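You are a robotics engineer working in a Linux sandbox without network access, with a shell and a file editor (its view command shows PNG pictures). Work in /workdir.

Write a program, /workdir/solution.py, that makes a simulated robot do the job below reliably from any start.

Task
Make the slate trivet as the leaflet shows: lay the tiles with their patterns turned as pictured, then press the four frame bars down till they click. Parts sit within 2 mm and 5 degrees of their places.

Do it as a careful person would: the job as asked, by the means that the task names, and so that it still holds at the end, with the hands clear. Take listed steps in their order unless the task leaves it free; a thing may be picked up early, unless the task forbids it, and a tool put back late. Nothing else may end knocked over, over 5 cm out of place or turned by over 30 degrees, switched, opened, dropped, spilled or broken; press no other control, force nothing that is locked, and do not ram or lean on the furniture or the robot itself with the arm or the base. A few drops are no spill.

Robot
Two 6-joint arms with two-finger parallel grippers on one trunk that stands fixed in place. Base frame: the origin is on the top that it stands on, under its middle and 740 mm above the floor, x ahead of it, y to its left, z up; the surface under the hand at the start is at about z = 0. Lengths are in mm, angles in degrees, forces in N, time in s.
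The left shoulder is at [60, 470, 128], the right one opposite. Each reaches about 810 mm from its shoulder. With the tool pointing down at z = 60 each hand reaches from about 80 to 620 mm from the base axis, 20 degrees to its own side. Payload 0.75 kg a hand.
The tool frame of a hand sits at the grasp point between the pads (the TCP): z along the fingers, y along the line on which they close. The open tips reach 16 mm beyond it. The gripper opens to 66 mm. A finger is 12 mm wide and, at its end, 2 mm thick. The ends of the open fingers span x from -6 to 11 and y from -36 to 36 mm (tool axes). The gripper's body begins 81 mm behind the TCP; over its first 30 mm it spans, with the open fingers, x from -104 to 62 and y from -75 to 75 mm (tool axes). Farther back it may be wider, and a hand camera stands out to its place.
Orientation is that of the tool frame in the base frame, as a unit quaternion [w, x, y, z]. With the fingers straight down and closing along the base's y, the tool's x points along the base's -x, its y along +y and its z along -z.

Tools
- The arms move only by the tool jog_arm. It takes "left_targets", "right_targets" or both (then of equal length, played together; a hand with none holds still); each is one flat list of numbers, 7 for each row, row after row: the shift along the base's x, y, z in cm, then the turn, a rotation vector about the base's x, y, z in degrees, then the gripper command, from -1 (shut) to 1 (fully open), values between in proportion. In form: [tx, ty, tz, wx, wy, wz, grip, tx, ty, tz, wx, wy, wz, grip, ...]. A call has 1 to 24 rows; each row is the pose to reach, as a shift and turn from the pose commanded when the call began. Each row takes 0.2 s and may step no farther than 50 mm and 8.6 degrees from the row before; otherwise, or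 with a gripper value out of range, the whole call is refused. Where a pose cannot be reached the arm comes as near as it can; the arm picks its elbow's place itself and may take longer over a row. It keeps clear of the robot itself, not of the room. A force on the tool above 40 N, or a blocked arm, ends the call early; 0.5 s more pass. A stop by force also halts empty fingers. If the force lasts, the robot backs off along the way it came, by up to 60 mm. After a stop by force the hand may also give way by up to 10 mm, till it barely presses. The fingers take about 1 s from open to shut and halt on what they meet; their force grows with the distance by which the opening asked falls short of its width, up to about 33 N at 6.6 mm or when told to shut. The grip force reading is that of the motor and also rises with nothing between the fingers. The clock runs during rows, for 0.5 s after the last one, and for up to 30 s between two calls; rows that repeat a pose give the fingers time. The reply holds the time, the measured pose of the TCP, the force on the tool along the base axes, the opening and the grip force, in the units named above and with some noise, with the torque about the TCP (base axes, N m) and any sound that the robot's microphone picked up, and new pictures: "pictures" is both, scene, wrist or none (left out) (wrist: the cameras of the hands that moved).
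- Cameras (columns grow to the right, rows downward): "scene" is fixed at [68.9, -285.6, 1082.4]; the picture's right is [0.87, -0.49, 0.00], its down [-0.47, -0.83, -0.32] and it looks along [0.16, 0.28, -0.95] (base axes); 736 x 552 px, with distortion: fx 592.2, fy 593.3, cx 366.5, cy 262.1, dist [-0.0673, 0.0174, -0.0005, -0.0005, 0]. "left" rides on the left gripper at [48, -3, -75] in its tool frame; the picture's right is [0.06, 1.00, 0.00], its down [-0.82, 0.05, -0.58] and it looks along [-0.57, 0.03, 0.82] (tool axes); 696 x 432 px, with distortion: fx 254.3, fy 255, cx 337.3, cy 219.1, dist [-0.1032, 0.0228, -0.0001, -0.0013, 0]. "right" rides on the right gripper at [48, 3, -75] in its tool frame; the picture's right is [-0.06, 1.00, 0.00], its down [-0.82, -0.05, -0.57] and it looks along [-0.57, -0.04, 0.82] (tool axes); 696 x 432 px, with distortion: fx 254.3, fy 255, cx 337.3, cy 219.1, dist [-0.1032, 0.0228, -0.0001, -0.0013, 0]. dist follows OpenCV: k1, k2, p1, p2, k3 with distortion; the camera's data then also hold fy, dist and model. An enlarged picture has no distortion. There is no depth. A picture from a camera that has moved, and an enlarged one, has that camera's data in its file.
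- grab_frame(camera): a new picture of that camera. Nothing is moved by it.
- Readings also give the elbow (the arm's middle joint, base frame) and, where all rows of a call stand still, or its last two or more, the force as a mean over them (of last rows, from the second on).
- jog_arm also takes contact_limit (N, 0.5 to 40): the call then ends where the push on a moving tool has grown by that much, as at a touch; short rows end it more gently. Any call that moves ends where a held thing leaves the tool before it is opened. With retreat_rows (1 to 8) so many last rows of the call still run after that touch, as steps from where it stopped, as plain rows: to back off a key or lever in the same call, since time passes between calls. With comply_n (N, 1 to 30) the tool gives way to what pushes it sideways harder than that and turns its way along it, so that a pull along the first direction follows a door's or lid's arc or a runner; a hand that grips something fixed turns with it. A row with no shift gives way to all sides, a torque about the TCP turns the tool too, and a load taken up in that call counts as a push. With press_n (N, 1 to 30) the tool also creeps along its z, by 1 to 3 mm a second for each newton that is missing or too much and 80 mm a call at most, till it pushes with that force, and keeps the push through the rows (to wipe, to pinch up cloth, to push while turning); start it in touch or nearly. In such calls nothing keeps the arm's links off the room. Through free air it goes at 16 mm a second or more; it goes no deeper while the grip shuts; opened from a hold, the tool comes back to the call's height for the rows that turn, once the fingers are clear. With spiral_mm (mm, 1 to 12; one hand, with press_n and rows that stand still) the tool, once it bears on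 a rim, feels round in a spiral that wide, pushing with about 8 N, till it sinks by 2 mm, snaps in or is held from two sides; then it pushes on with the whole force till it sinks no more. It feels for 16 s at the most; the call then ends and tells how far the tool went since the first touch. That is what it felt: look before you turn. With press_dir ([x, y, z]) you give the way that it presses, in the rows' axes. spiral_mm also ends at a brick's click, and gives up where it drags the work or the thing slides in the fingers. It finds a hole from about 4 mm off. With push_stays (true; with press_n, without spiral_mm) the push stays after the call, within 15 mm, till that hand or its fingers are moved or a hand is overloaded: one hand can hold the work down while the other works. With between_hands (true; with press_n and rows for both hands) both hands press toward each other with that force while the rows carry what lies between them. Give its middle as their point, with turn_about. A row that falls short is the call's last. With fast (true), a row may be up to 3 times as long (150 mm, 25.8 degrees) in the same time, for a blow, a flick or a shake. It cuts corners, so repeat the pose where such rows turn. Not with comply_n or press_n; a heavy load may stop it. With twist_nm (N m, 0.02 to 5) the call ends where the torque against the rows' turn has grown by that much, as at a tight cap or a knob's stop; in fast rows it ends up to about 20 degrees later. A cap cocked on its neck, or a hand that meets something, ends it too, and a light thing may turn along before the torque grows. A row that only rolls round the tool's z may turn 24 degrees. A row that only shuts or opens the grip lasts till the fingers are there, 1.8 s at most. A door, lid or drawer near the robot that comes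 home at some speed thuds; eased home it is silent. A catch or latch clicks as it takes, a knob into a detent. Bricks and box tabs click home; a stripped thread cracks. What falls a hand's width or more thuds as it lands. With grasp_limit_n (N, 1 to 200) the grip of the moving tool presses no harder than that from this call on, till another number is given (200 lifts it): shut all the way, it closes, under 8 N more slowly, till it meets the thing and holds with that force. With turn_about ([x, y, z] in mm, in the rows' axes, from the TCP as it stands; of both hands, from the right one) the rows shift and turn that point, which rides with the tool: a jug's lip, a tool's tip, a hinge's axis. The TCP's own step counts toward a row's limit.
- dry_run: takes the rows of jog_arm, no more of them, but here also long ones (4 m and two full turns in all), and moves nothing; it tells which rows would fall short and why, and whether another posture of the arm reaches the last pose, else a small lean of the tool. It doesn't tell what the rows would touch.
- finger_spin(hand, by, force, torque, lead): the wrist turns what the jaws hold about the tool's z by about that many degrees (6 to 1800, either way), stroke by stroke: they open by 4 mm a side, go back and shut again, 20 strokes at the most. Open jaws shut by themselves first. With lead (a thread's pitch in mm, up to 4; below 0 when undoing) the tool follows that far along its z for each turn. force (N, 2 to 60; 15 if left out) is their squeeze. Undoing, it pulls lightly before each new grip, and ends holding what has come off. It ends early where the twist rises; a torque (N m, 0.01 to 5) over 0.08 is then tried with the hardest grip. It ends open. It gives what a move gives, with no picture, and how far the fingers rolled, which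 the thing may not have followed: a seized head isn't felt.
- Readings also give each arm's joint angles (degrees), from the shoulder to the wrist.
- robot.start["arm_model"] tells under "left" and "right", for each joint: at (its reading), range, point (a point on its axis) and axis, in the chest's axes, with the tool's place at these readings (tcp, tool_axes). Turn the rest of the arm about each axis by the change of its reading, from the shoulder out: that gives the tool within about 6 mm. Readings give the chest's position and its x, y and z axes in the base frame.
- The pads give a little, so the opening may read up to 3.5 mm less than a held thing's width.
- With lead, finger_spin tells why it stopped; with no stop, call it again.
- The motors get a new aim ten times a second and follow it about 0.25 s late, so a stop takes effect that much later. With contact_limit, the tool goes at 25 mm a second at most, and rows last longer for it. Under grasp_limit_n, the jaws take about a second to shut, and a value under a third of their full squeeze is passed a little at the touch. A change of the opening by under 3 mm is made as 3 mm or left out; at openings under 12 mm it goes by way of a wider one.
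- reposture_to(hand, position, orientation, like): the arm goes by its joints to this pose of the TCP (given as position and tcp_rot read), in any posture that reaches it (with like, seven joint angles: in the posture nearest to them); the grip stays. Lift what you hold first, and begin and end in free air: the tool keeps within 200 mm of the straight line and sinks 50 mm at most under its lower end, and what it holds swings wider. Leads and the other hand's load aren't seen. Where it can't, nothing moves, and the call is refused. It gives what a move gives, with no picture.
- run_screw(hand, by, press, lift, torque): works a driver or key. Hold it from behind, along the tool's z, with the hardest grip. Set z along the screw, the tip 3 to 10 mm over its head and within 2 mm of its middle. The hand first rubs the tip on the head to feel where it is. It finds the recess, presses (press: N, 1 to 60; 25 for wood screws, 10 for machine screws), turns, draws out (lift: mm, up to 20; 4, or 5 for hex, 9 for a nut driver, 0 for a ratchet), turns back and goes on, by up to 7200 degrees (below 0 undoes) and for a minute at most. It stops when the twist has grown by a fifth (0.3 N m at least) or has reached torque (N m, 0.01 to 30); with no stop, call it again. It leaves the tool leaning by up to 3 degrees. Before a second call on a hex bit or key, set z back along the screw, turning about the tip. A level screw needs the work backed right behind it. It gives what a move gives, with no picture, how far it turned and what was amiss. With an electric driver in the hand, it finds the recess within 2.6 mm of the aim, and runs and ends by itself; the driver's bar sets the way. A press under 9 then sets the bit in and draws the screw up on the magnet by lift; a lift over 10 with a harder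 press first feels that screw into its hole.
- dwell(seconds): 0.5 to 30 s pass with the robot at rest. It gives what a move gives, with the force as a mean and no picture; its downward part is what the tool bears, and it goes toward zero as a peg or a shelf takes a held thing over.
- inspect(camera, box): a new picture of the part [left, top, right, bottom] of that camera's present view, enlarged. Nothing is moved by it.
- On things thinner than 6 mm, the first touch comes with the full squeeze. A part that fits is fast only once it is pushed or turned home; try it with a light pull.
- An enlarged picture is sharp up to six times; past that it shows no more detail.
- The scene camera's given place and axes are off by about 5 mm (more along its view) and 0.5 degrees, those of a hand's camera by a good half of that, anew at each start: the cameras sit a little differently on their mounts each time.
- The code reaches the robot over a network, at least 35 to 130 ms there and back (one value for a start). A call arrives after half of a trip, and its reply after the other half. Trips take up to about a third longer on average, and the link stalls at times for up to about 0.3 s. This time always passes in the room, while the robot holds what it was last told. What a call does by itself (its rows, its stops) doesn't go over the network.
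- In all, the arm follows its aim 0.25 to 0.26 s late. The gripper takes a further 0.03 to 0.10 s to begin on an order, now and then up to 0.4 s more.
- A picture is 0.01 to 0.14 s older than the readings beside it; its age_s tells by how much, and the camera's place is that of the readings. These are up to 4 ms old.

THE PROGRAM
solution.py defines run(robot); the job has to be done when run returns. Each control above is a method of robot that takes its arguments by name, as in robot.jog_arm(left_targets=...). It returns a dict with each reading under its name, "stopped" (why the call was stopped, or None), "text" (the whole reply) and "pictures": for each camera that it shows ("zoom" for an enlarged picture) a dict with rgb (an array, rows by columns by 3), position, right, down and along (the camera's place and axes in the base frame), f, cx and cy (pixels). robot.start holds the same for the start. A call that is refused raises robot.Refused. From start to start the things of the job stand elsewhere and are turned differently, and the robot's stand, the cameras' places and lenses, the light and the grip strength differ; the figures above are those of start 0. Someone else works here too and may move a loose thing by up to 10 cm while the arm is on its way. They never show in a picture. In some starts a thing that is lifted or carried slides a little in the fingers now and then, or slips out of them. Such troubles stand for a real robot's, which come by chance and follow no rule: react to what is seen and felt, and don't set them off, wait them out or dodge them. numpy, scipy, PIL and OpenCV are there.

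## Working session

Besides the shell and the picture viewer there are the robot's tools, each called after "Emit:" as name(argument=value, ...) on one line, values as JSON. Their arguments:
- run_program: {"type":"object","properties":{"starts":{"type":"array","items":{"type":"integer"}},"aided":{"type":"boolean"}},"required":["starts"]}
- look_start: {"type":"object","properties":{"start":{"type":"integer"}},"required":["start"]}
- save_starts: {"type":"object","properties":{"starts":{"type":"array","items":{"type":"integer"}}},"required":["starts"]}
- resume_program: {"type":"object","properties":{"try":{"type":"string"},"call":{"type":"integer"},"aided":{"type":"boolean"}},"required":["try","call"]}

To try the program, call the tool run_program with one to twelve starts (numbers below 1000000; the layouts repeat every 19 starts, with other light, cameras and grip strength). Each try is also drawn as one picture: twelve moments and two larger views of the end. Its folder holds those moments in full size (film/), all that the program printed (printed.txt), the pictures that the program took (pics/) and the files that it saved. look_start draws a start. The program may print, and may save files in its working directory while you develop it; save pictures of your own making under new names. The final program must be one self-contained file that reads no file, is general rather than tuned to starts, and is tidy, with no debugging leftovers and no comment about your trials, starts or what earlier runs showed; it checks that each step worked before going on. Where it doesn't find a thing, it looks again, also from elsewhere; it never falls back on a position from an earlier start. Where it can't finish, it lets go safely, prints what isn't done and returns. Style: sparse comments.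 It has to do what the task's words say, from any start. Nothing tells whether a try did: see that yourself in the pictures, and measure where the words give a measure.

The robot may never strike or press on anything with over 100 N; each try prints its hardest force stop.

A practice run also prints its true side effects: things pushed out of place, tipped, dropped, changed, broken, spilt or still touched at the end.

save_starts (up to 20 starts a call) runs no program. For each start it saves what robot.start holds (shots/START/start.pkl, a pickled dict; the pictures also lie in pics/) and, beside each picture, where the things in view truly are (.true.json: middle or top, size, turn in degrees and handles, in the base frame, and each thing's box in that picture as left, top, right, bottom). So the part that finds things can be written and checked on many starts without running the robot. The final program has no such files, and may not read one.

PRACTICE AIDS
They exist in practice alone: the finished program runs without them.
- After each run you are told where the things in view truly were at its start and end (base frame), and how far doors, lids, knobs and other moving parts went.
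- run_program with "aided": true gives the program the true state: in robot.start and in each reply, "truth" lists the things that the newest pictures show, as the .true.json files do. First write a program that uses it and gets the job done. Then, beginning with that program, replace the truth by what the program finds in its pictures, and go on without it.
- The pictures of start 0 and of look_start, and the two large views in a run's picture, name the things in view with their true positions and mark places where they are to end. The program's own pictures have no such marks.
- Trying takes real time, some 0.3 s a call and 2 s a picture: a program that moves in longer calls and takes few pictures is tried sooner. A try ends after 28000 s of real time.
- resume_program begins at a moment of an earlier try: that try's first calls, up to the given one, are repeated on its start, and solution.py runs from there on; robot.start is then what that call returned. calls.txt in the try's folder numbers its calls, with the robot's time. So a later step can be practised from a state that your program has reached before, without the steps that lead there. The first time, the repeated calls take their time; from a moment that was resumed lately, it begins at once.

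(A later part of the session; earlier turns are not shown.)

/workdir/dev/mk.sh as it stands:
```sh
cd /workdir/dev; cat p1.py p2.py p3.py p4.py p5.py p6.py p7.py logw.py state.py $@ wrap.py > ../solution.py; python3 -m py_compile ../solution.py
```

```bash
cd /workdir/dev; sed -n 1,400p p7.py
```

```text
# ---------------------------------------------------------------- the job

AHEAD, CLOSE = (180, 0, 516, 210), (150, 20, 530, 257)
WIDE, WIDEST = (110, 0, 570, 287), (70, 0, 610, 337)
QUARTERS = np.arange(0, 360, 90)
PATIENCE = 8

Plan = namedtuple("Plan", "cost part arm grasp opening place target")


def cheapest(plans):
    return sorted(plans, key=lambda plan: plan[0])


class Job:
    def __init__(self, robot):
        self.robot = robot
        self.arms = [Arm(robot, side) for side in ("left", "right")]
        self.places, self.parts = leaflet(), []
        self.active, self.busy, self.held, self.in_hand = None, None, None, None
        self.failed, self.setbacks, self.surveys = [], Counter(), 0

    # ------------------------------------------------------------ getting about

    def others(self, part=None):
        return [other for other in self.parts if other is not part and other is not self.held]

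    def nearest_arm(self, T):
        return min(self.arms, key=lambda arm: length(T[:3, 3] - arm.shoulder()) - 60 * (arm is self.active))

    def outline(self, arm, part=None, in_hand=None):
        points = hand_points(arm.opening)
        if part is not None:
            points = np.vstack([points, apply(in_hand, filled(-part.size / 2, part.size / 2, 14))])
        return points

    def travel(self, arm, T, within=4.0):
        if self.active is not arm:
            self.park()
        self.active = arm
        points = self.outline(arm, self.held, self.in_hand)
        height = carrying_height(self.held, inv(self.in_hand)) if self.held else 50
        way = route(arm, arm.q, T, points, self.others(), height)
        if way is None:
            raise Trouble("there is no clear way")
        arm.follow(way)
        if length(gap(arm.hand(), T)[1]) > within:
            arm.go(T, within)

    def park(self):
        if self.active:
            self.travel(self.active, self.active.placed() @ self.active.rest, 25)
        self.active = None

    def pose_over(self, arm, spot, yaws):
        """The easiest pose with the fingertips at this spot on the trivet."""
        poses = []
        for yaw, pitch in itertools.product(yaws, (0, -10, 10, -20, 20)):
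            T = pose(Z * yaw, spot) @ pose(Y * pitch)
            poses.append((strain(arm, T) + (pitch / 13) ** 2 + abs(wrap(yaw - heading(arm.hand()))) / 90, T))
        for cost, T in cheapest(poses):
            if cost < np.inf and clearance(apply(shifted(z=14) @ T, hand_points(OPEN)), arm.placed(), []) > 2:
                return T
        raise Trouble("a spot on the base is out of reach")

    # ------------------------------------------------------------ looking

    def sight_base(self, arm, view, doubt=(0.5, 0.5, 0.5, 1.5, 1.5, 1.5), tries=100):
        """Fits the base in a hand's picture and learns from it; gives the base as the arm sees it."""
        boxes = [(inv(view.pose) @ part.T, part.size) for part in self.parts]
        laid = [part for part in self.parts if part.place]
        found = fit(view, inv(view.pose), lambda eye: trivet_edges(laid, eye), doubt,
                    arm.hand(view.q)[:3, 3], boxes, tries)
        say("  base", round(found.support, 2), found.pieces, np.r_[gap(arm.hand(view.q), inv(found.T) @ inv(arm.eye))], found.spread)  # DEV
        if found.support < 0.7 or found.pieces < 11:
            return None
        arm.learn(view, found)
        return view.pose @ found.T

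    def base_view(self, arm, view):
        """The view, placed by the base itself where that shows."""
        base = self.sight_base(arm, view)
        if base is not None:
            view.pose = inv(base) @ view.pose
        return view

    def calibrate(self, arm):
        arm.sightings = []
        for x, y, z, yaw, pitch in ((-25, 50, 120, 0, 0), (-50, 60, 150, 0, -10), (0, 90, 70, -90, -15),
                                    (-50, 40, 70, -170, 0), (-30, 50, 60, 20, 15), (-30, 80, 70, -130, -20),
                                    (-60, 90, 60, -30, -15), (-70, 70, 80, -60, 0)):
            T = pose(Z * yaw * arm.sign, (x, y * arm.sign, z)) @ pose(Y * pitch)
            if len(arm.sightings) < 5 and arm.solve(T) is not None:
                self.travel(arm, T, 10)
                doubt = np.repeat((1.5, 5) if arm.sightings else (3.5, 12), 3)
                self.sight_base(arm, arm.look(AHEAD), doubt, 300 if arm.sightings else 900)
        say("errors", arm.errors, arm.placed()[:3, 3])  # DEV
        return len(arm.sightings) >= 3

    def base_guesses(self):
        """Where the base may stand: by the scene camera first, then by the hands' cameras."""
        yield spot_base(View(self.robot.start["pictures"]["scene"]))
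        self.park()
        yield spot_base(View(self.robot.grab_frame(camera="scene")["pictures"]["scene"]))
        for arm, x in itertools.product(self.arms, (270, 220)):
            self.park()
            arm.go(arm.placed() @ shifted(x, arm.sign * 120, 330), 20)
            self.active, view = arm, arm.look()
            view.pose = view.given
            yield spot_base(view)

    def set_up(self):
        tag("finger")  # DEV
        for arm in self.arms:
            arm.set_grip(OPEN)
            for _ in range(4):
                if arm.find_fingers():
                    break
                arm.go(shifted(-15, arm.sign * 45, 0) @ arm.hand(), 10)
        tag("calib")  # DEV
        for arm in self.arms:
            arm.go(arm.placed() @ arm.rest, 25, step=35)
        for base in self.base_guesses():
            if base is not None:
                for arm in self.arms:
                    arm.stand, arm.errors = inv(base), 0 * arm.errors
                if all(self.calibrate(arm) for arm in self.arms):
                    return
        raise Trouble("the base was not found")

    def lacking(self):
        return Counter(place.kind for place in self.places) - Counter(part.kind for part in self.parts)

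    def survey(self):
        """Looks over the whole table, each time from elsewhere, for the parts that are not in place."""
        tag("survey")  # DEV
        views, (y, z) = [], ((240, 250), (190, 260), (290, 265))[self.surveys % 3]
        self.surveys += 1
        for arm in sorted(self.arms, key=lambda arm: arm is not self.active):
            arm.set_grip(OPEN)
            for x, pitch in ((220, 26), (235, 3), (315, 0), (350, -14)):
                self.travel(arm, arm.placed() @ pose(Y * pitch, (x, arm.sign * y, z)), 15)
                views += [arm.look((20, 0, 360, 212)), arm.look((320, 0, 660, 212))]
        earlier = [part for part in self.parts if not part.place]
        self.parts = [part for part in self.parts if part.place]
        self.parts += parts_in(views, arm.placed(), self.parts)
        for view in views:  # glare hides a part from one side only
            if self.lacking():
                self.parts += [part for part in parts_in([view], arm.placed(), self.parts) if part.kind in self.lacking()]
        for part in earlier:
            if part.kind in self.lacking() and all(box_distance(part.T[:3, 3], *other.box()) > 5 for other in self.parts):
                self.parts.append(part)
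        say("survey", len(self.parts), self.lacking())  # DEV

    def look_over(self, arm, xy, height, yaws, box=WIDE):
        """A picture of xy from about above it, with the first of these headings that can be had."""
        arm.grip = OPEN
        for back, pitch, yaw in itertools.product((0, 40, 80), (0, -15), yaws):
            aim = pose(Z * yaw, (*xy, 0)) @ pose(Y * pitch) @ shifted(10 - 0.12 * height - back, 0, height)
            if arm.solve(aim) is None or clearance(apply(aim, hand_points(OPEN)), arm.placed(), []) < 5:
                continue
            try:
                self.travel(arm, aim, 10)
            except Trouble:
                continue
            return arm.look(box)
        raise Trouble("there is no place to look from")

    def look_around(self, arm, kind, xy):
        """Looks from two sides for a part of this kind, near xy, that is not known yet."""
        tag("again")  # DEV
        for height, turn in ((150, 0), (210, 180)):
            yaws = [-arm.sign * (turn + more) for more in (0, 45, 90, -45)]
            view = self.look_over(arm, xy, height, yaws, WIDEST)
            found = [new for new in parts_in([view], arm.placed(), self.parts) if new.kind == kind]
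            if not found and self.busy and (abs(xy) < BASE / 2 + 50).all():
                found = filter(None, [part_on_trivet(self.base_view(arm, view), kind, self.parts)])
            for new in sorted(found, key=lambda new: -new.score):
                say("found again", kind, new.T[:3, 3], new.T[:2, 3] - xy, round(lean(new.T)), round(new.score))  # DEV
                return new
        return None

    def find_again(self, arm, part):
        self.parts.remove(part)
        new = self.look_around(arm, part.kind, part.T[:2, 3])
        if new:
            part.T = new.T
            self.parts.append(part)

    def confirm(self, view, part, doubt):
        """Refines a part's pose from the view; False if it is not there."""
        found = measure(view, part.kind, part.T, doubt, self.others(part))
        say("  part", part.kind, round(found.support, 2), found.pieces, np.r_[gap(part.T, found.T)], found.spread)  # DEV
        named = found.support > 0.7 and found.pieces > 13 and recognise(view, part.kind, found.T)
        if named:
            part.kind, part.T = named
        return bool(named)

    # ------------------------------------------------------------ choosing

    def neighbours(self, place, direction):
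        """Whether a laid tile adjoins the place on this side."""
        beside = place.T[:3, 3] + PITCH * direction
        return any(other.part and length(other.T[:3, 3] - beside) < 20 for other in self.places[:12])

    def holds(self, part):
        """Plans, as yet without a goal, for taking the part where it lies."""
        found, lying, others = [], resting(part), self.others(part)
        for arm, (cost, grasp) in itertools.product(self.arms, grasps(part)):
            T = lying @ grasp
            if length(T[:3, 3] - arm.shoulder()) > 720 or strain(arm, T) == np.inf:
                continue
            cost += 0.5 * strain(arm, T) + 6 * sum(length(np.r_[gap(T, tried)]) < 25 for tried in self.failed)
            for spare, risk in ((11, 0), (6, 4)):
                opening = part.width(inv(grasp)) + spare
                room = min(clearance(apply(shifted(z=up) @ T, hand_points(opening)), arm.placed(), others)
                           for up in (0, 12, 55))
                if room > 1:
                    found.append(Plan(cost + risk + 1.5 * max(0, 4.2 - room), part, arm, grasp, opening, None, None))
                    break
        return cheapest(found)

    def fit_cost(self, arm, place, target, grasp):
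        T = target @ grasp
        if place.kind in HOLES and abs(abs(grasp[0, 3]) - HOLES[place.kind]) > 5:
            return np.inf  # held elsewhere than at a hole, a bar pivots in the fingers when it meets the peg
        if lean(T) > 24 or strain(arm, T) == np.inf:
            return np.inf
        if clearance(apply(shifted(z=14) @ T, hand_points(54)), arm.placed(), []) < 2:
            return np.inf
        cost = strain(arm, T) + 0.5 * (arm is not self.active)
        if place.kind not in HOLES:
            jaws = np.round(T[:3, 1])
            cost += (0, 3, 30)[self.neighbours(place, jaws) + self.neighbours(place, -jaws)]
            tips = apply(T, [Y * 26, Y * -26])
            cost += 2 * (length(tips[:, None, :2] - PEG_FEET[:, :2]).min() < 12)
        return cost

    def options(self, part):
        """Plans that bring the part straight to a free place."""
        found = []
        places = [place for place in self.places if place.kind == part.kind and not place.part
                  and all(other.place or place.distance(other) > 1 for other in self.others(part))]
        for hold, place in itertools.product(self.holds(part), places):
            for target in place.poses:
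                way = length(target[:3, 3] - part.T[:3, 3]) / 250 + abs(wrap(heading(target) - heading(part.T))) / 300
                cost = hold.cost + way + self.fit_cost(hold.arm, place, target, hold.grasp)
                if cost < 40:
                    found.append(hold._replace(cost=cost, place=place, target=target))
        return cheapest(found)

    def free_spots(self, part):
        """Poses on the mat, well apart, where the part can be put down; the roomy and near ones first."""
        spots, chosen = [], []
        for x, y, yaw in itertools.product(range(-150, 51, 20), range(-320, 321, 20), (0, 90)):
            T = pose(Z * yaw, (x, y, MAT_TOP + part.size[2] / 2))
            points = apply(T, filled(-part.size / 2, part.size / 2, 14))
            if (points[:, :2] > MAT[0] + 8).all() and (points[:, :2] < MAT[1] - 8).all():
                boxes = [(np.eye(4), (*(BASE + 16), 60))] + [other.box() for other in self.others(part)]
                room = min(box_distance(points, *box).min() for box in boxes)
                far = length(T[:3, 3] - (-100, 0, 0)) + length(T[:3, 3] - part.T[:3, 3])
                spots += [(far + 15 * max(0, 25 - room), T)] * int(room > 10)
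        for _, T in cheapest(spots):
            if all(length(T[:3, 3] - other[:3, 3]) > 50 for other in chosen):
                chosen.append(T)
        return chosen

    def detours(self, part):
        """Plans that put the part down on the mat, from where it can be brought straight to a place."""
        holds, found, now = self.holds(part)[:20], [], part.T
        for spot in self.free_spots(part)[:12] if holds else ():
            part.T = spot
            onward = self.options(part)
            part.T = now
            for hold, turn in itertools.product(holds if onward else (), QUARTERS[::1 + (part.kind in HOLES)]):
                target = setting_down(part, spot @ pose(Z * turn), hold.grasp)
                T, arm = target @ hold.grasp, hold.arm
                cost = 6 + onward[0].cost + hold.cost + strain(arm, T) + abs(wrap(heading(target) - heading(now))) / 200
                points = apply(T, hand_points(hold.opening)) + 4 * Z * bool(part.roll())
                if cost < np.inf and clearance(np.vstack([points, points + toppling(part, T)]),
                                               arm.placed(), self.others(part)) > 2:
                    found.append(hold._replace(cost=cost, target=target))
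            if len(found) > 60:
                break
        return cheapest(found)

    def passable(self, plan, start=None):
        points = self.outline(plan.arm, plan.part, inv(plan.grasp))
        start = plan.arm.solve(resting(plan.part) @ plan.grasp) if start is None else start
        end = shifted(z=28) @ plan.target @ plan.grasp
        return route(plan.arm, start, end, points, self.others(plan.part), carrying_height(plan.part, plan.grasp)) is not None

    def choose(self, parts):
        """The best plan for one of these parts, or None."""
        plans = cheapest(plan for part in parts for plan in self.options(part)[:12])
        best = next(filter(self.passable, plans), None)
        if best is None or best.cost > 14:
            plans = [plan for part in parts for plan in self.detours(part)[:30]] + [best] * bool(best)
            best = next(filter(self.passable, cheapest(plans)), None)
        return best

    # ------------------------------------------------------------ taking and carrying

    def spot_bar(self, arm, part):
        """Refines a bar's pose from above, and tells by its grain whether it has turned over."""
        yaws = sorted(heading(part.T) + QUARTERS[1::2], key=lambda yaw: abs(wrap(yaw + 40 * arm.sign)))
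        view = self.look_over(arm, part.T[:2, 3], 105, yaws + [0, -90 * arm.sign], (130, 0, 550, 262))
        seen = identify(view, bar_guesses(part.T[:2, 3], heading(part.T), part.size[0]), self.others(part))
        if seen is None:
            return False
        if seen.kind != part.kind:
            part.kind, part.top = seen.kind, None
        if seen.roll():
            part.face, over = None, part.roll() % 180 and seen.T[:3, 2] @ part.T[:3, 2] < 0
        else:
            part.face = read_grain(view, seen)
            over = part.top is not None and likeness(part.face, part.top) < 0.8
            if part.top is not None: say("GRAIN", part.kind, likeness(part.face, part.top))  # DEV
        T = seen.T @ pose(X * 180 * over)
        part.T = min((T, T @ pose(Z * 180)), key=lambda T: length(gap(T, part.T)[0]))
        return True

    def pick(self, plan):
        """Takes the part; False if it has to be chosen anew because it is not as it was thought to be."""
        tag("pick")  # DEV
        arm, part, grasp = plan.arm, plan.part, plan.grasp
        kind, before, width = part.kind, part.T, part.width(inv(grasp))
        up = unit((part.T @ grasp)[:3, 2] * 0.3 + Z * 0.7)
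        arm.grip = OPEN
        self.failed.append(part.T @ grasp)
        if kind in HOLES:
            there = self.spot_bar(arm, part)
        else:
            self.travel(arm, shifted(*up * 45) @ part.T @ grasp)
            there = self.confirm(arm.look(CLOSE), part, (4, 4, 4, 4, 4, 3))
        if there:
            turn, shift = gap(before, part.T)
            if part.kind != kind or length(turn) > 12 or length(shift) > 15:
                self.failed.pop()
                return False
            arm.grip = plan.opening
            self.travel(arm, shifted(*up * 18) @ part.T @ grasp, 2.5 if plan.opening > width + 8 else 1.2)
            there = self.confirm(arm.look(CLOSE), part, (1, 0.4, 1, 1, 1, 0.6) if kind in HOLES else (1.5,) * 6)
        if not there:
            self.find_again(arm, part)
            return False
        T = part.T @ grasp
        arm.go(shifted(*up) @ T, (2, 2, 1.5), rounds=3, step=6)
        if abs(gap(arm.hand(), T)[1] @ up) > 0.9:
            arm.go(T, (2, 2, 0.9), rounds=3)
        say("  grasp", np.r_[gap(T, arm.hand())], arm.force)  # DEV
        if length(gap(arm.hand(), T)[1]) > 4.5 or gap(T, arm.hand())[1] @ up > 3:
            raise Trouble("the fingers did not get down beside the part")
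        arm.set_grip(width - 10)
        say("  width", arm.opening, np.r_[gap(T, arm.hand())], arm.force)  # DEV
        if not width - 5 < arm.opening < width + 1.5:
            raise Trouble("the part was not gripped")
        self.failed.pop()
        turn, shift = gap(inv(grasp), inv(arm.hand()) @ part.T)
        self.held, self.in_hand = part, about(inv(grasp)[:3, 3], turn * Y, shift * (X + Z)) @ inv(grasp)
        part.nudged, part.top = False, part.face if part.top is None else part.top
        return True

    def check_hold(self, arm, view):
        """Measures how the held part sits between the fingers, where it may have slid."""
        part, hand = self.held, arm.hand(view.q)
        into = inv(view.pose) @ hand
        for loose in (1, 3) if arm.opening > arm.grip + 3 else ():
            doubt = np.array([0.4, 4 * loose, 0.4, 3 * loose, 0.4, 1.5 * loose])
            if abs(self.in_hand[1, 0]) > 0.7:
                doubt = doubt[[1, 0, 2, 4, 3, 5]]
            found = fit(view, into @ self.in_hand, lambda eye: part_edges(part.kind, eye), doubt,
                        inv(self.in_hand)[:3, 3])
            say("  hold", round(found.support, 2), found.pieces, np.r_[gap(self.in_hand, inv(into) @ found.T)], found.spread, arm.opening)  # DEV
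            if found.support > 0.6:
                self.in_hand = inv(into) @ found.T
                part.T = hand @ self.in_hand
                return
        raise Trouble("the part is not in the hand as it should be")

    def aim_held(self, arm, box):
        """Measures the held part and the base in one picture; gives the base as the arm sees it."""
        view = arm.look(box)
        self.check_hold(arm, view)
        base = self.sight_base(arm, view)
        return np.eye(4) if base is None else base

    def let_go(self, arm, spare, aside=np.zeros(3)):
        """Opens the fingers a little and lifts them clear."""
        part, T = self.held, arm.hand()
        part.T = T @ self.in_hand
        self.held, arm.grip = None, part.width(self.in_hand) + spare
        arm.follow([arm.goal(shifted(*aside) @ T)] * 3)
        arm.go(shifted(*(aside + 14 * T[:3, 2])) @ T, 6, step=5)

    def put_down(self, arm, target):
        """Sets the held part on the mat; a bar that is not the right way up rolls on by a quarter turn."""
        tag("down")  # DEV
```

```bash
cd /workdir/dev; sed -n 400,740p p7.py; cat logw.py state.py wrap.py
```

```text
        tag("down")  # DEV
        part, roll, T = self.held, self.held.roll(), target @ inv(self.in_hand)
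        away = toppling(part, T)
        self.travel(arm, shifted(z=28) @ T)
        arm.go(shifted(z=5) @ T, 2, step=8)
        arm.push(shifted(z=-2) @ T)
        arm.relax()
        say("  down", roll, np.r_[gap(T, arm.hand())], arm.force)  # DEV
        if roll:
            arm.set_grip(part.width(self.in_hand) + 3)
        self.let_go(arm, 3 if roll else 9, away)
        flat = pose(Z * heading(part.T), (*part.T[:2, 3], MAT_TOP))
        part.T = shifted(*away / 2) @ flat @ pose(X * (roll - 90 * np.sign(roll)))
        part.T = resting(part)

    def drag(self, arm, spot, turn, shift, way, opening):
        """Sets the fingertips on a spot of a part and slides it, on past the goal along the way."""
        tag("nudge")  # DEV
        T = self.pose_over(arm, spot, QUARTERS)
        arm.grip = opening
        self.travel(arm, shifted(z=20) @ T)
        arm.go(shifted(z=9) @ T, 3)
        arm.push(shifted(z=-2) @ T, -3 * Z, 5)
        say("  touch", np.r_[gap(T, arm.hand())], arm.force, shift, way)  # DEV
        goal = about(spot, turn * Z, shift * (X + Y)) @ arm.hand()
        for force in (1, 3, 5):
            arm.push(shifted(*(2 * way - 3 * Z)) @ goal, force * way - 3 * Z, 3 + int(length(shift) / 4))
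            say("  drag", np.r_[gap(goal, arm.hand())], arm.force)  # DEV
            if gap(goal, arm.hand())[1] @ way > 0.8:
                break
        arm.relax()
        arm.go(shifted(z=14) @ arm.hand(), 6, step=5)

    def disturb(self, place):
        """Marks the tiles round a place, where the fingers have worked, to be checked again."""
        for other in self.places[:12]:
            if other.part and place.distance(other.part) < 5.3:
                other.checked = False

    # ------------------------------------------------------------ tiles

    def lay_tile(self, arm, place, target):
        """Sets the tile's leading corner into the pocket and slides it home against the ribs."""
        tag("lay")  # DEV
        part, base, inward = self.held, np.eye(4), np.zeros(3)
        for axis in (X, Y):
            ahead, behind = self.neighbours(place, axis), self.neighbours(place, -axis)
            if not (ahead and behind):
                inward += axis * (ahead - behind or -np.sign(target[:3, 3] @ axis) or 1)
        tilted = about(target[:3, 3] - Z * TILE[2] / 2, 2.5 * np.cross(Z, inward)) @ target

        def hand_at(shift):
            return base @ shifted(*shift) @ tilted @ inv(self.in_hand)

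        def off():
            return gap(base @ target, arm.hand() @ self.in_hand)[1]

        def report(name):  # DEV
            say("  " + name, np.r_[gap(base @ target, arm.hand() @ self.in_hand)], arm.force)  # DEV

        self.travel(arm, hand_at(30 * Z - 2.5 * inward))
        base = self.aim_held(arm, CLOSE)
        arm.go(hand_at(16 * Z - 2.5 * inward), 2, step=8)
        base = self.aim_held(arm, CLOSE)
        arm.go(hand_at(8 * Z - 2.2 * inward), (1.2, 1.2, 2), step=4)
        say("  inward", inward); report("above")  # DEV
        for depth in (1, 4, 7):
            arm.push(hand_at(-depth * Z - 2.2 * inward), steps=5)
            report("down")  # DEV
            if off()[2] < 3.8:
                break
        down = -(depth + 1) * Z
        arm.push(hand_at(down + 2 * inward))
        report("slid")  # DEV
        outward = unit(target[:3, 3] - arm.shoulder())
        for short, axis in itertools.product((0.3, 1.0), sorted((X, Y), key=lambda axis: abs(axis @ outward))):
            way = axis * (inward @ axis)
            for force in (2, 4, 6):
                if off() @ way > -short:
                    break
                arm.push(hand_at(off() * (X + Y - axis) + way + down), force * way)
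                report(f"slid {way[:2]} {force}")  # DEV
        arm.relax()
        report("relaxed")  # DEV
        jaws = arm.hand()[:3, 1]
        self.let_go(arm, 5, -1.5 * jaws * (jaws @ inward))
        part.T = target

    def seated(self, arm, part, place):
        """Measures a tile on the base from two sides, and tells whether it lies flat in its pocket."""
        tag("check")  # DEV
        arm.grip, top = OPEN, CORNERS[1::2] * TILE
        yaws, normal, right = QUARTERS, 0, 0
        for _ in range(2):
            T = self.pose_over(arm, apply(part.T, Z * 10), yaws)
            self.travel(arm, shifted(z=30) @ T, 8)
            view = self.base_view(arm, arm.look(CLOSE))
            if not self.confirm(view, part, (2.5, 2.5, 2, 2, 2, 1.5)):
                raise Trouble("a laid tile is not to be seen")
            rays = unit(apply(part.T, top) - view.pose[:3, 3])
            across = np.eye(3) - rays[:, :, None] * rays[:, None]
            normal, right = normal + across, right + across @ view.pose[:3, 3]
            yaws = [yaw for yaw in yaws if abs(wrap(yaw - heading(T))) > 45]
        corners = np.linalg.solve(normal, right[..., None])[..., 0]
        u, v = unit(top[:, :2].T @ corners)
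        part.T = frame([u, v, np.cross(u, v)], corners.mean(0)) @ shifted(z=-TILE[2] / 2)
        turn, shift = gap(place.nearest(part.T), part.T)
        heights = apply(part.T, top)[:, 2] - TILE[2]
        say("SEAT", part.kind, place.T[:2, 3], turn, shift, heights)  # DEV
        if np.ptp(heights) > 1.9 or heights.mean() > 1.3 or abs(shift[:2]).max() > 1.5 or abs(turn[2]) > 3:
            return False
        part.T = shifted(*np.clip(shift, -0.8, 0.8) * (X + Y)) @ place.nearest(part.T) @ pose(Z * turn[2])
        return True

    def seat_tile(self, arm, part, place):
        """Slides the tile until it drops into its pocket; False if that is to be judged among its neighbours."""
        for tried in range(5):
            if self.seated(arm, part, place):
                return True
            turn, shift = gap(part.T, place.nearest(part.T))
            if not place.has_about(part):
                break
            if tried > 1 and abs(shift[:2]).max() < 1 and any(not other.part for other in self.places[:12] if other is not place):
                part.T = place.nearest(part.T)
                return False
            downhill = part.T[:3, 2] / np.sin(np.radians(3.6))
            self.disturb(place)
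            self.drag(arm, apply(part.T, Z * TILE[2] / 2), turn, shift, unit((shift + downhill) * (X + Y)), 16)
            part.T = place.nearest(part.T)
        raise Trouble("a tile does not settle in its pocket")

    # ------------------------------------------------------------ bars

    def lay_bar(self, arm, place, target):
        """Tips the bar, threads the hole between the fingers on to its peg, and lowers the other end."""
        tag("lay")  # DEV
        part, span = self.held, 2 * HOLES[place.kind]
        hole = np.sign(inv(self.in_hand)[0, 3]) * X * span / 2 - Z * part.size[2] / 2
        peg, base = apply(target, hole), np.eye(4)
        tipped = np.degrees(10 / span) * unit(np.cross(Z, peg - target[:3, 3]))

        def hand_at(shift, turn=tipped):
            return base @ about(peg, turn, shift) @ target @ inv(self.in_hand)

        def off():
            return apply(inv(base) @ arm.hand() @ self.in_hand, hole) - peg

        self.travel(arm, hand_at(36 * Z))
        self.check_hold(arm, arm.look(WIDE))
        for _ in range(4):
            arm.go(hand_at(25 * Z), 3, step=8)
            base = self.aim_held(arm, WIDE)
            arm.push(hand_at(20 * Z))
            for height in (16.5, 13.5, 13):
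                if height > 13 or length(off()[:2]) > 1:
                    arm.ease(hand_at(height * Z))
            say("  over", off(), arm.force, apply(self.in_hand, hole))  # DEV
            arm.feel()
            self.check_hold(arm, arm.look(WIDE))
            say("  threaded", off(), arm.force)  # DEV
            if off()[2] < 9 and length(off()[:2]) < 5:
                break
            arm.go(shifted(z=22 - off()[2]) @ arm.hand(), 6, step=5)
        else:
            raise Trouble("a bar does not go on to its peg")
        at, swings = off() * (X + Y) + 4 * Z, np.degrees(2.2 / span) * np.array([0, 0, 1, 1, -1, -1, 1, 1, -1, -1, 0])
        arm.follow([arm.goal(hand_at(at, share * tipped + swing * Z))
                    for share, swing in zip(np.linspace(0.75, 0, len(swings)), swings)], touching=True)
        say("  level", np.r_[gap(base @ target, arm.hand() @ self.in_hand)], arm.force)  # DEV
        arm.relax()
        jaws = arm.hand()[:3, 1]
        self.let_go(arm, 5, jaws * np.sign(jaws @ target[:3, 3]))
        part.T = shifted(z=3) @ target

    def hole_errors(self, arm, part, place):
        """Looks how far each hole of a bar on the base is from being home on its peg."""
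        tag("check")  # DEV
        now = heading(arm.hand())
        yaws = sorted(heading(place.T) + QUARTERS[1::2], key=lambda yaw: abs(wrap(yaw - now)))
        view = self.base_view(arm, self.look_over(arm, place.T[:2, 3], 85, yaws + [now]))
        if not self.confirm(view, part, (3, 2, 1, 2, 2, 4)):
            raise Trouble("a laid bar is not to be seen")
        holes = np.array([X, -X]) * HOLES[part.kind]
        say("PEGS", part.kind, (apply(part.T, holes) - apply(place.nearest(part.T), holes)).ravel())  # DEV
        return apply(part.T, holes) - apply(place.nearest(part.T), holes)

    def press_bar(self, arm, place, along):
        """Presses on the bar with the shut fingers, harder each time; tells whether it clicked."""
        tag("press")  # DEV
        T = self.pose_over(arm, apply(place.T, (along, 0, SIZES[place.kind][2] / 2)), QUARTERS)
        arm.grip = 0
        self.travel(arm, shifted(z=22) @ T)
        arm.go(shifted(z=10) @ T, 2)
        arm.sounds["snap"] = arm.sounds["click"] = 0
        for force in (2, 6, 10, 13, 16, 19, 22, 25):
            arm.push(T, -Z * force)
            clicked = arm.sounds["snap"] + arm.sounds["click"] > 0
            say("  press", force, np.r_[gap(T, arm.hand())], arm.force, clicked)  # DEV
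            if clicked and force > 2 or length(arm.force) > 30 or length(gap(T, arm.hand())[1][:2]) > 6:
                break
        arm.relax()
        arm.go(shifted(z=22) @ T, 8)
        return clicked

    def seat_bar(self, arm, part, place):
        """Slides an end that rests on its peg into line, then presses the bar home; tells whether it clicked."""
        spots, clicked = [0.0, 0.8, -0.8, 0.0], False
        for _ in range(9):
            off = self.hole_errors(arm, part, place)
            threaded = (off[:, 2] < 6.5) & (length(off[:, :2]) < 2.5)
            if not (threaded.any() and place.has_about(part)):
                break
            if not threaded.all():
                end = threaded.argmin()
                spot = apply(part.T, ((1 - 2 * end) * (HOLES[part.kind] - 10), 0, part.size[2] / 2))
                self.drag(arm, spot, 0, -off[end], unit(-off[end] * (X + Y)), 0)
                part.T = shifted(z=4) @ place.nearest(part.T)
            elif spots and not clicked:
                clicked = self.press_bar(arm, place, spots.pop(0) * HOLES[part.kind])
            else:
                part.T = place.nearest(part.T)
                return clicked
        raise Trouble("a bar is not on its pegs")

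    # ------------------------------------------------------------ the whole

    def settle(self, arm, part, place):
        """Sees a part that lies at its place right home."""
        self.busy, part.nudged = part, True
        part.place = place.part = None
        place.checked = (self.seat_bar if part.kind in HOLES else self.seat_tile)(arm, part, place)
        part.place, place.part = place, part

    def step(self, kind):
        """Brings one part of this kind nearer to its place."""
        loose = [part for part in self.parts if part.kind == kind and not part.place]
        if not loose:
            return self.search(kind)
        for part, place in itertools.product(loose, self.places):
            if not place.part and place.has_about(part) and not (part.nudged and self.choose([part])):
                return self.settle(self.nearest_arm(place.T), part, place)
        astray = [part for part in loose if (abs(part.T[:2, 3]) < BASE / 2).all()]
        plan = astray and self.choose(astray) or self.choose(loose)
        if plan is None:
            self.survey()
            raise Trouble(f"no {kind} piece can be reached")
        say("TAKE", kind, plan.arm.side, round(plan.cost, 1), plan.part.T[:3, 3], round(lean(plan.part.T)), "grasp", turn_of(plan.grasp), plan.grasp[:3, 3], plan.opening, "to", plan.target[:3, 3], bool(plan.place))  # DEV
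        self.busy = plan.part
        if not self.pick(plan):
            self.setbacks[kind] += 0.3
        elif plan.place is None:
            self.setbacks[kind] += 0.3
            self.put_down(plan.arm, plan.target)
        else:
            self.disturb(plan.place)
            (self.lay_bar if kind in HOLES else self.lay_tile)(plan.arm, plan.place, plan.target)
            self.settle(plan.arm, plan.part, plan.place)

    def search(self, kind):
        self.setbacks[kind] += 1.5
        self.survey()
        if all(part.place for part in self.parts if part.kind == kind):
            self.busy = True
            self.parts += filter(None, [self.look_around(self.active, kind, np.zeros(2))])

    def free_hand(self):
        """Gets the working hand empty and up, putting down on the mat what it still holds."""
        tag("recover")  # DEV
        arm, part = self.active, self.held
        arm.relax()
        if part and arm.opening > arm.grip + 3:
            grasp = inv(self.in_hand)
            targets = [setting_down(part, spot @ pose(Z * turn), grasp)
                       for spot in self.free_spots(part) for turn in (0, 180)]
            for target in sorted(targets, key=lambda T: length(np.r_[gap(T @ grasp, arm.hand())])):
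                plan = Plan(strain(arm, target @ grasp), part, arm, grasp, 0, None, target)
                if plan.cost < 10 and self.passable(plan, arm.q):
                    return self.put_down(arm, target)
        if part:
            part.T, self.held = arm.hand() @ self.in_hand, None
        if arm.hand()[2, 3] < 30:
            arm.set_grip(arm.opening + 5)
            arm.go(shifted(z=32 - arm.hand()[2, 3]) @ arm.hand(), 8, step=8)

    def recover(self):
        """Frees the hand after a mishap and looks where the part has got to."""
        if self.active:
            self.free_hand()
            if self.busy in self.parts and not self.busy.place:
                self.find_again(self.active, self.busy)

    def attempt(self, action, *arguments):
        try:
            action(*arguments)
            return True
        except (Trouble, self.robot.Refused) as trouble:
            print(f"Setback: {trouble}.")
            say("TROUBLE", trouble)  # DEV
            return False

    def next_action(self):
        """The tiles, a look at those that may have been disturbed, the bars, and such a look again."""
        if sum(arm.sounds.pop("pop", 0) for arm in self.arms):  # a bar has sprung loose
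            for place in self.places[12:]:
                if place.part:
                    place.part.place = place.part = None
        kinds = [place.kind for place in self.places if not place.part and self.setbacks[place.kind] < PATIENCE]
        tiles = [kind for kind in kinds if kind not in HOLES]
        astray = [part for part in self.parts if not part.place and part.kind in kinds]
        doubtful = [place for place in self.places[:12] if place.part and not place.checked
                    and all(place.distance(part) > 15 for part in astray)]
        if doubtful and not tiles and not (kinds and any(place.part for place in self.places[12:])):
            hand = (self.active or self.arms[0]).hand()
            place = min(doubtful, key=lambda place: length(gap(place.T, hand)[1]))
            return place.kind, self.settle, self.nearest_arm(place.T), place.part, place
        if kinds:
            kind = min(tiles or kinds, key=lambda kind: self.setbacks[kind] > PATIENCE / 2)
            return kind, self.step, kind
        return None

    def work(self):
        if self.attempt(self.set_up):
            self.attempt(self.survey)
            for kind, *action in itertools.islice(iter(self.next_action, None), 120):
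                self.busy = None
                if not self.attempt(*action):
                    self.setbacks[kind] += 1
                    any(self.attempt(self.recover) for _ in range(3))
        self.attempt(self.park)
        for place in self.places:
            if not (place.part and place.checked):
                name = f"{place.kind} {'bar' if place.kind in HOLES else 'tile'}"
                print(f"Not done: the {name} at {place.T[:2, 3]} is not known to be home.")
        say("END")  # DEV


def run(robot):
    Job(robot).work()
import pickle
class Log:
    def __init__(s,robot):
        s.r=robot; s.start=robot.start; s.Refused=robot.Refused; s.log=[('start',{},s.strip(robot.start))]; s.last=robot.start; s.notes=[]; s.job=None; s.states={}; s.base=0
    def strip(s,r):
        d={k:v for k,v in r.items() if k!='pictures'}
        d['pictures']={c:{k:v for k,v in p.items() if k!='rgb'} for c,p in (r.get('pictures') or {}).items()}
        return d
    def snap(s):
        if s.job:
            st=get_state(s.job);st['rest']={k:v for k,v in st['rest'].items() if k not in('set_up','survey')}
            s.states[len(s.log)-1+s.base]=st
    def __getattr__(s,n):
        f=getattr(s.r,n)
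        def g(**k):
            s.snap()
            r=f(**k); s.log.append((n,k,s.strip(r)))
            if 'left_position' in r: s.last=r
            return r
        return g
    def save(s):
        s.snap()
        for n in('log','notes','states'): pickle.dump(getattr(s,n),open(n+'.pkl','wb'))
import pickle,copy
def get_state(j):
    ix=lambda L,x: next((i for i,y in enumerate(L) if y is x),None)
    return copy.deepcopy(dict(arms=[{k:v for k,v in a.__dict__.items() if k not in('robot','strains')} for a in j.arms],
      parts=[dict({k:v for k,v in p.__dict__.items() if k not in("place","size")},place=ix(j.places,p.place)) for p in j.parts],
      checked=[p.checked for p in j.places],active=ix(j.arms,j.active),held=ix(j.parts,j.held),in_hand=j.in_hand,
      rest={k:v for k,v in j.__dict__.items() if k not in('robot','arms','parts','places','active','held','in_hand','set_up','survey','busy')}))
def set_state(s,robot,fresh=None):
    j=Job.__new__(Job);j.robot=robot;j.places=leaflet();j.arms=[];j.parts=[]
    for d in s['arms']:
        a=Arm.__new__(Arm);a.__dict__.update(d);a.robot=robot;a.strains={};a.__dict__.setdefault('sounds',Counter());a.rest=shifted(270,a.sign*430,220);j.arms.append(a)
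    for d in s['parts']:
        p=Part(d['kind'],d['T']);p.__dict__.update({k:v for k,v in d.items() if k!='size'})
        if d['place'] is not None: p.place=j.places[d['place']];p.place.part=p
        j.parts.append(p)
    for p,c in zip(j.places,s.get('checked',[False]*16)): p.checked=c
    j.active=None if s['active'] is None else j.arms[s['active']]
    j.held=None if s['held'] is None else j.parts[s['held']];j.in_hand=s['in_hand'];j.busy,j.failed,j.surveys,j.setbacks,j.clicks=None,[],0,Counter(),0;j.__dict__.update(s['rest'])
    return j

np.set_printoptions(precision=2,suppress=True,linewidth=170)
_look=Arm.look
def _look2(self,*a,**k):
    v=_look(self,*a,**k);rb=self.robot;v.index=len(rb.log)-1
    rb.notes.append(dict(index=v.index,side=self.side,pose=v.pose.copy(),eye=self.eye.copy(),opening=self.opening,q=v.q,tag=getattr(rb,'tag',None) if 'tag' in rb.__dict__ else None,placed=self.placed()))
    return v
Arm.look=_look2
def run(robot):
    global RB
    RB=rb=Log(robot)
    try:
        if 'RESUME' in globals():
            import base64
            rb.base=RESUME_CALL
            rb.job=j=set_state(pickle.loads(base64.b64decode(RESUME)),rb)
            if 'experiment' in globals(): experiment(j)
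            else:
                j.set_up=lambda:None
                first=[1];sv=j.survey
                def survey(*a,**k):
                    if first: first.pop()
                    else: sv(*a,**k)
                j.survey=survey
                j.work()
        else:
            rb.job=j=Job(rb)
            if 'experiment' in globals(): experiment(j)
            else: j.work()
    finally: rb.save()
def say(*a):
    with open('say.txt','a') as f: print(f"[{len(RB.log)-1+RB.base}]",*a,file=f)
def tag(t): RB.tag=t
```

```bash
cd /workdir/dev; sh mk.sh x2.py; tail -60 ../solution.py | head -30
```

```text
      parts=[dict({k:v for k,v in p.__dict__.items() if k not in("place","size")},place=ix(j.places,p.place)) for p in j.parts],
      checked=[p.checked for p in j.places],active=ix(j.arms,j.active),held=ix(j.parts,j.held),in_hand=j.in_hand,
      rest={k:v for k,v in j.__dict__.items() if k not in('robot','arms','parts','places','active','held','in_hand','set_up','survey','busy')}))
def set_state(s,robot,fresh=None):
    j=Job.__new__(Job);j.robot=robot;j.places=leaflet();j.arms=[];j.parts=[]
    for d in s['arms']:
        a=Arm.__new__(Arm);a.__dict__.update(d);a.robot=robot;a.strains={};a.__dict__.setdefault('sounds',Counter());a.rest=shifted(270,a.sign*430,220);j.arms.append(a)
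    for d in s['parts']:
        p=Part(d['kind'],d['T']);p.__dict__.update({k:v for k,v in d.items() if k!='size'})
        if d['place'] is not None: p.place=j.places[d['place']];p.place.part=p
        j.parts.append(p)
    for p,c in zip(j.places,s.get('checked',[False]*16)): p.checked=c
    j.active=None if s['active'] is None else j.arms[s['active']]
    j.held=None if s['held'] is None else j.parts[s['held']];j.in_hand=s['in_hand'];j.busy,j.failed,j.surveys,j.setbacks,j.clicks=None,[],0,Counter(),0;j.__dict__.update(s['rest'])
    return j

PATIENCE=20
_like=likeness;_init=Part.__init__
def likeness(face,top):
    if not isinstance(top,dict): return _like(face,top)
    l=_like(face,top.setdefault('real',face));say('  like',round(l,2))
    if l<0.9: top['flipped']=True
    return min(l,0.79) if l<0.9 else l if top.get('flipped') else 0.0
def _init2(self,kind,T,score=0.0):
    _init(self,kind,T,score)
    if kind in HOLES: self.top={}
Part.__init__=_init2

np.set_printoptions(precision=2,suppress=True,linewidth=170)
_look=Arm.look
```

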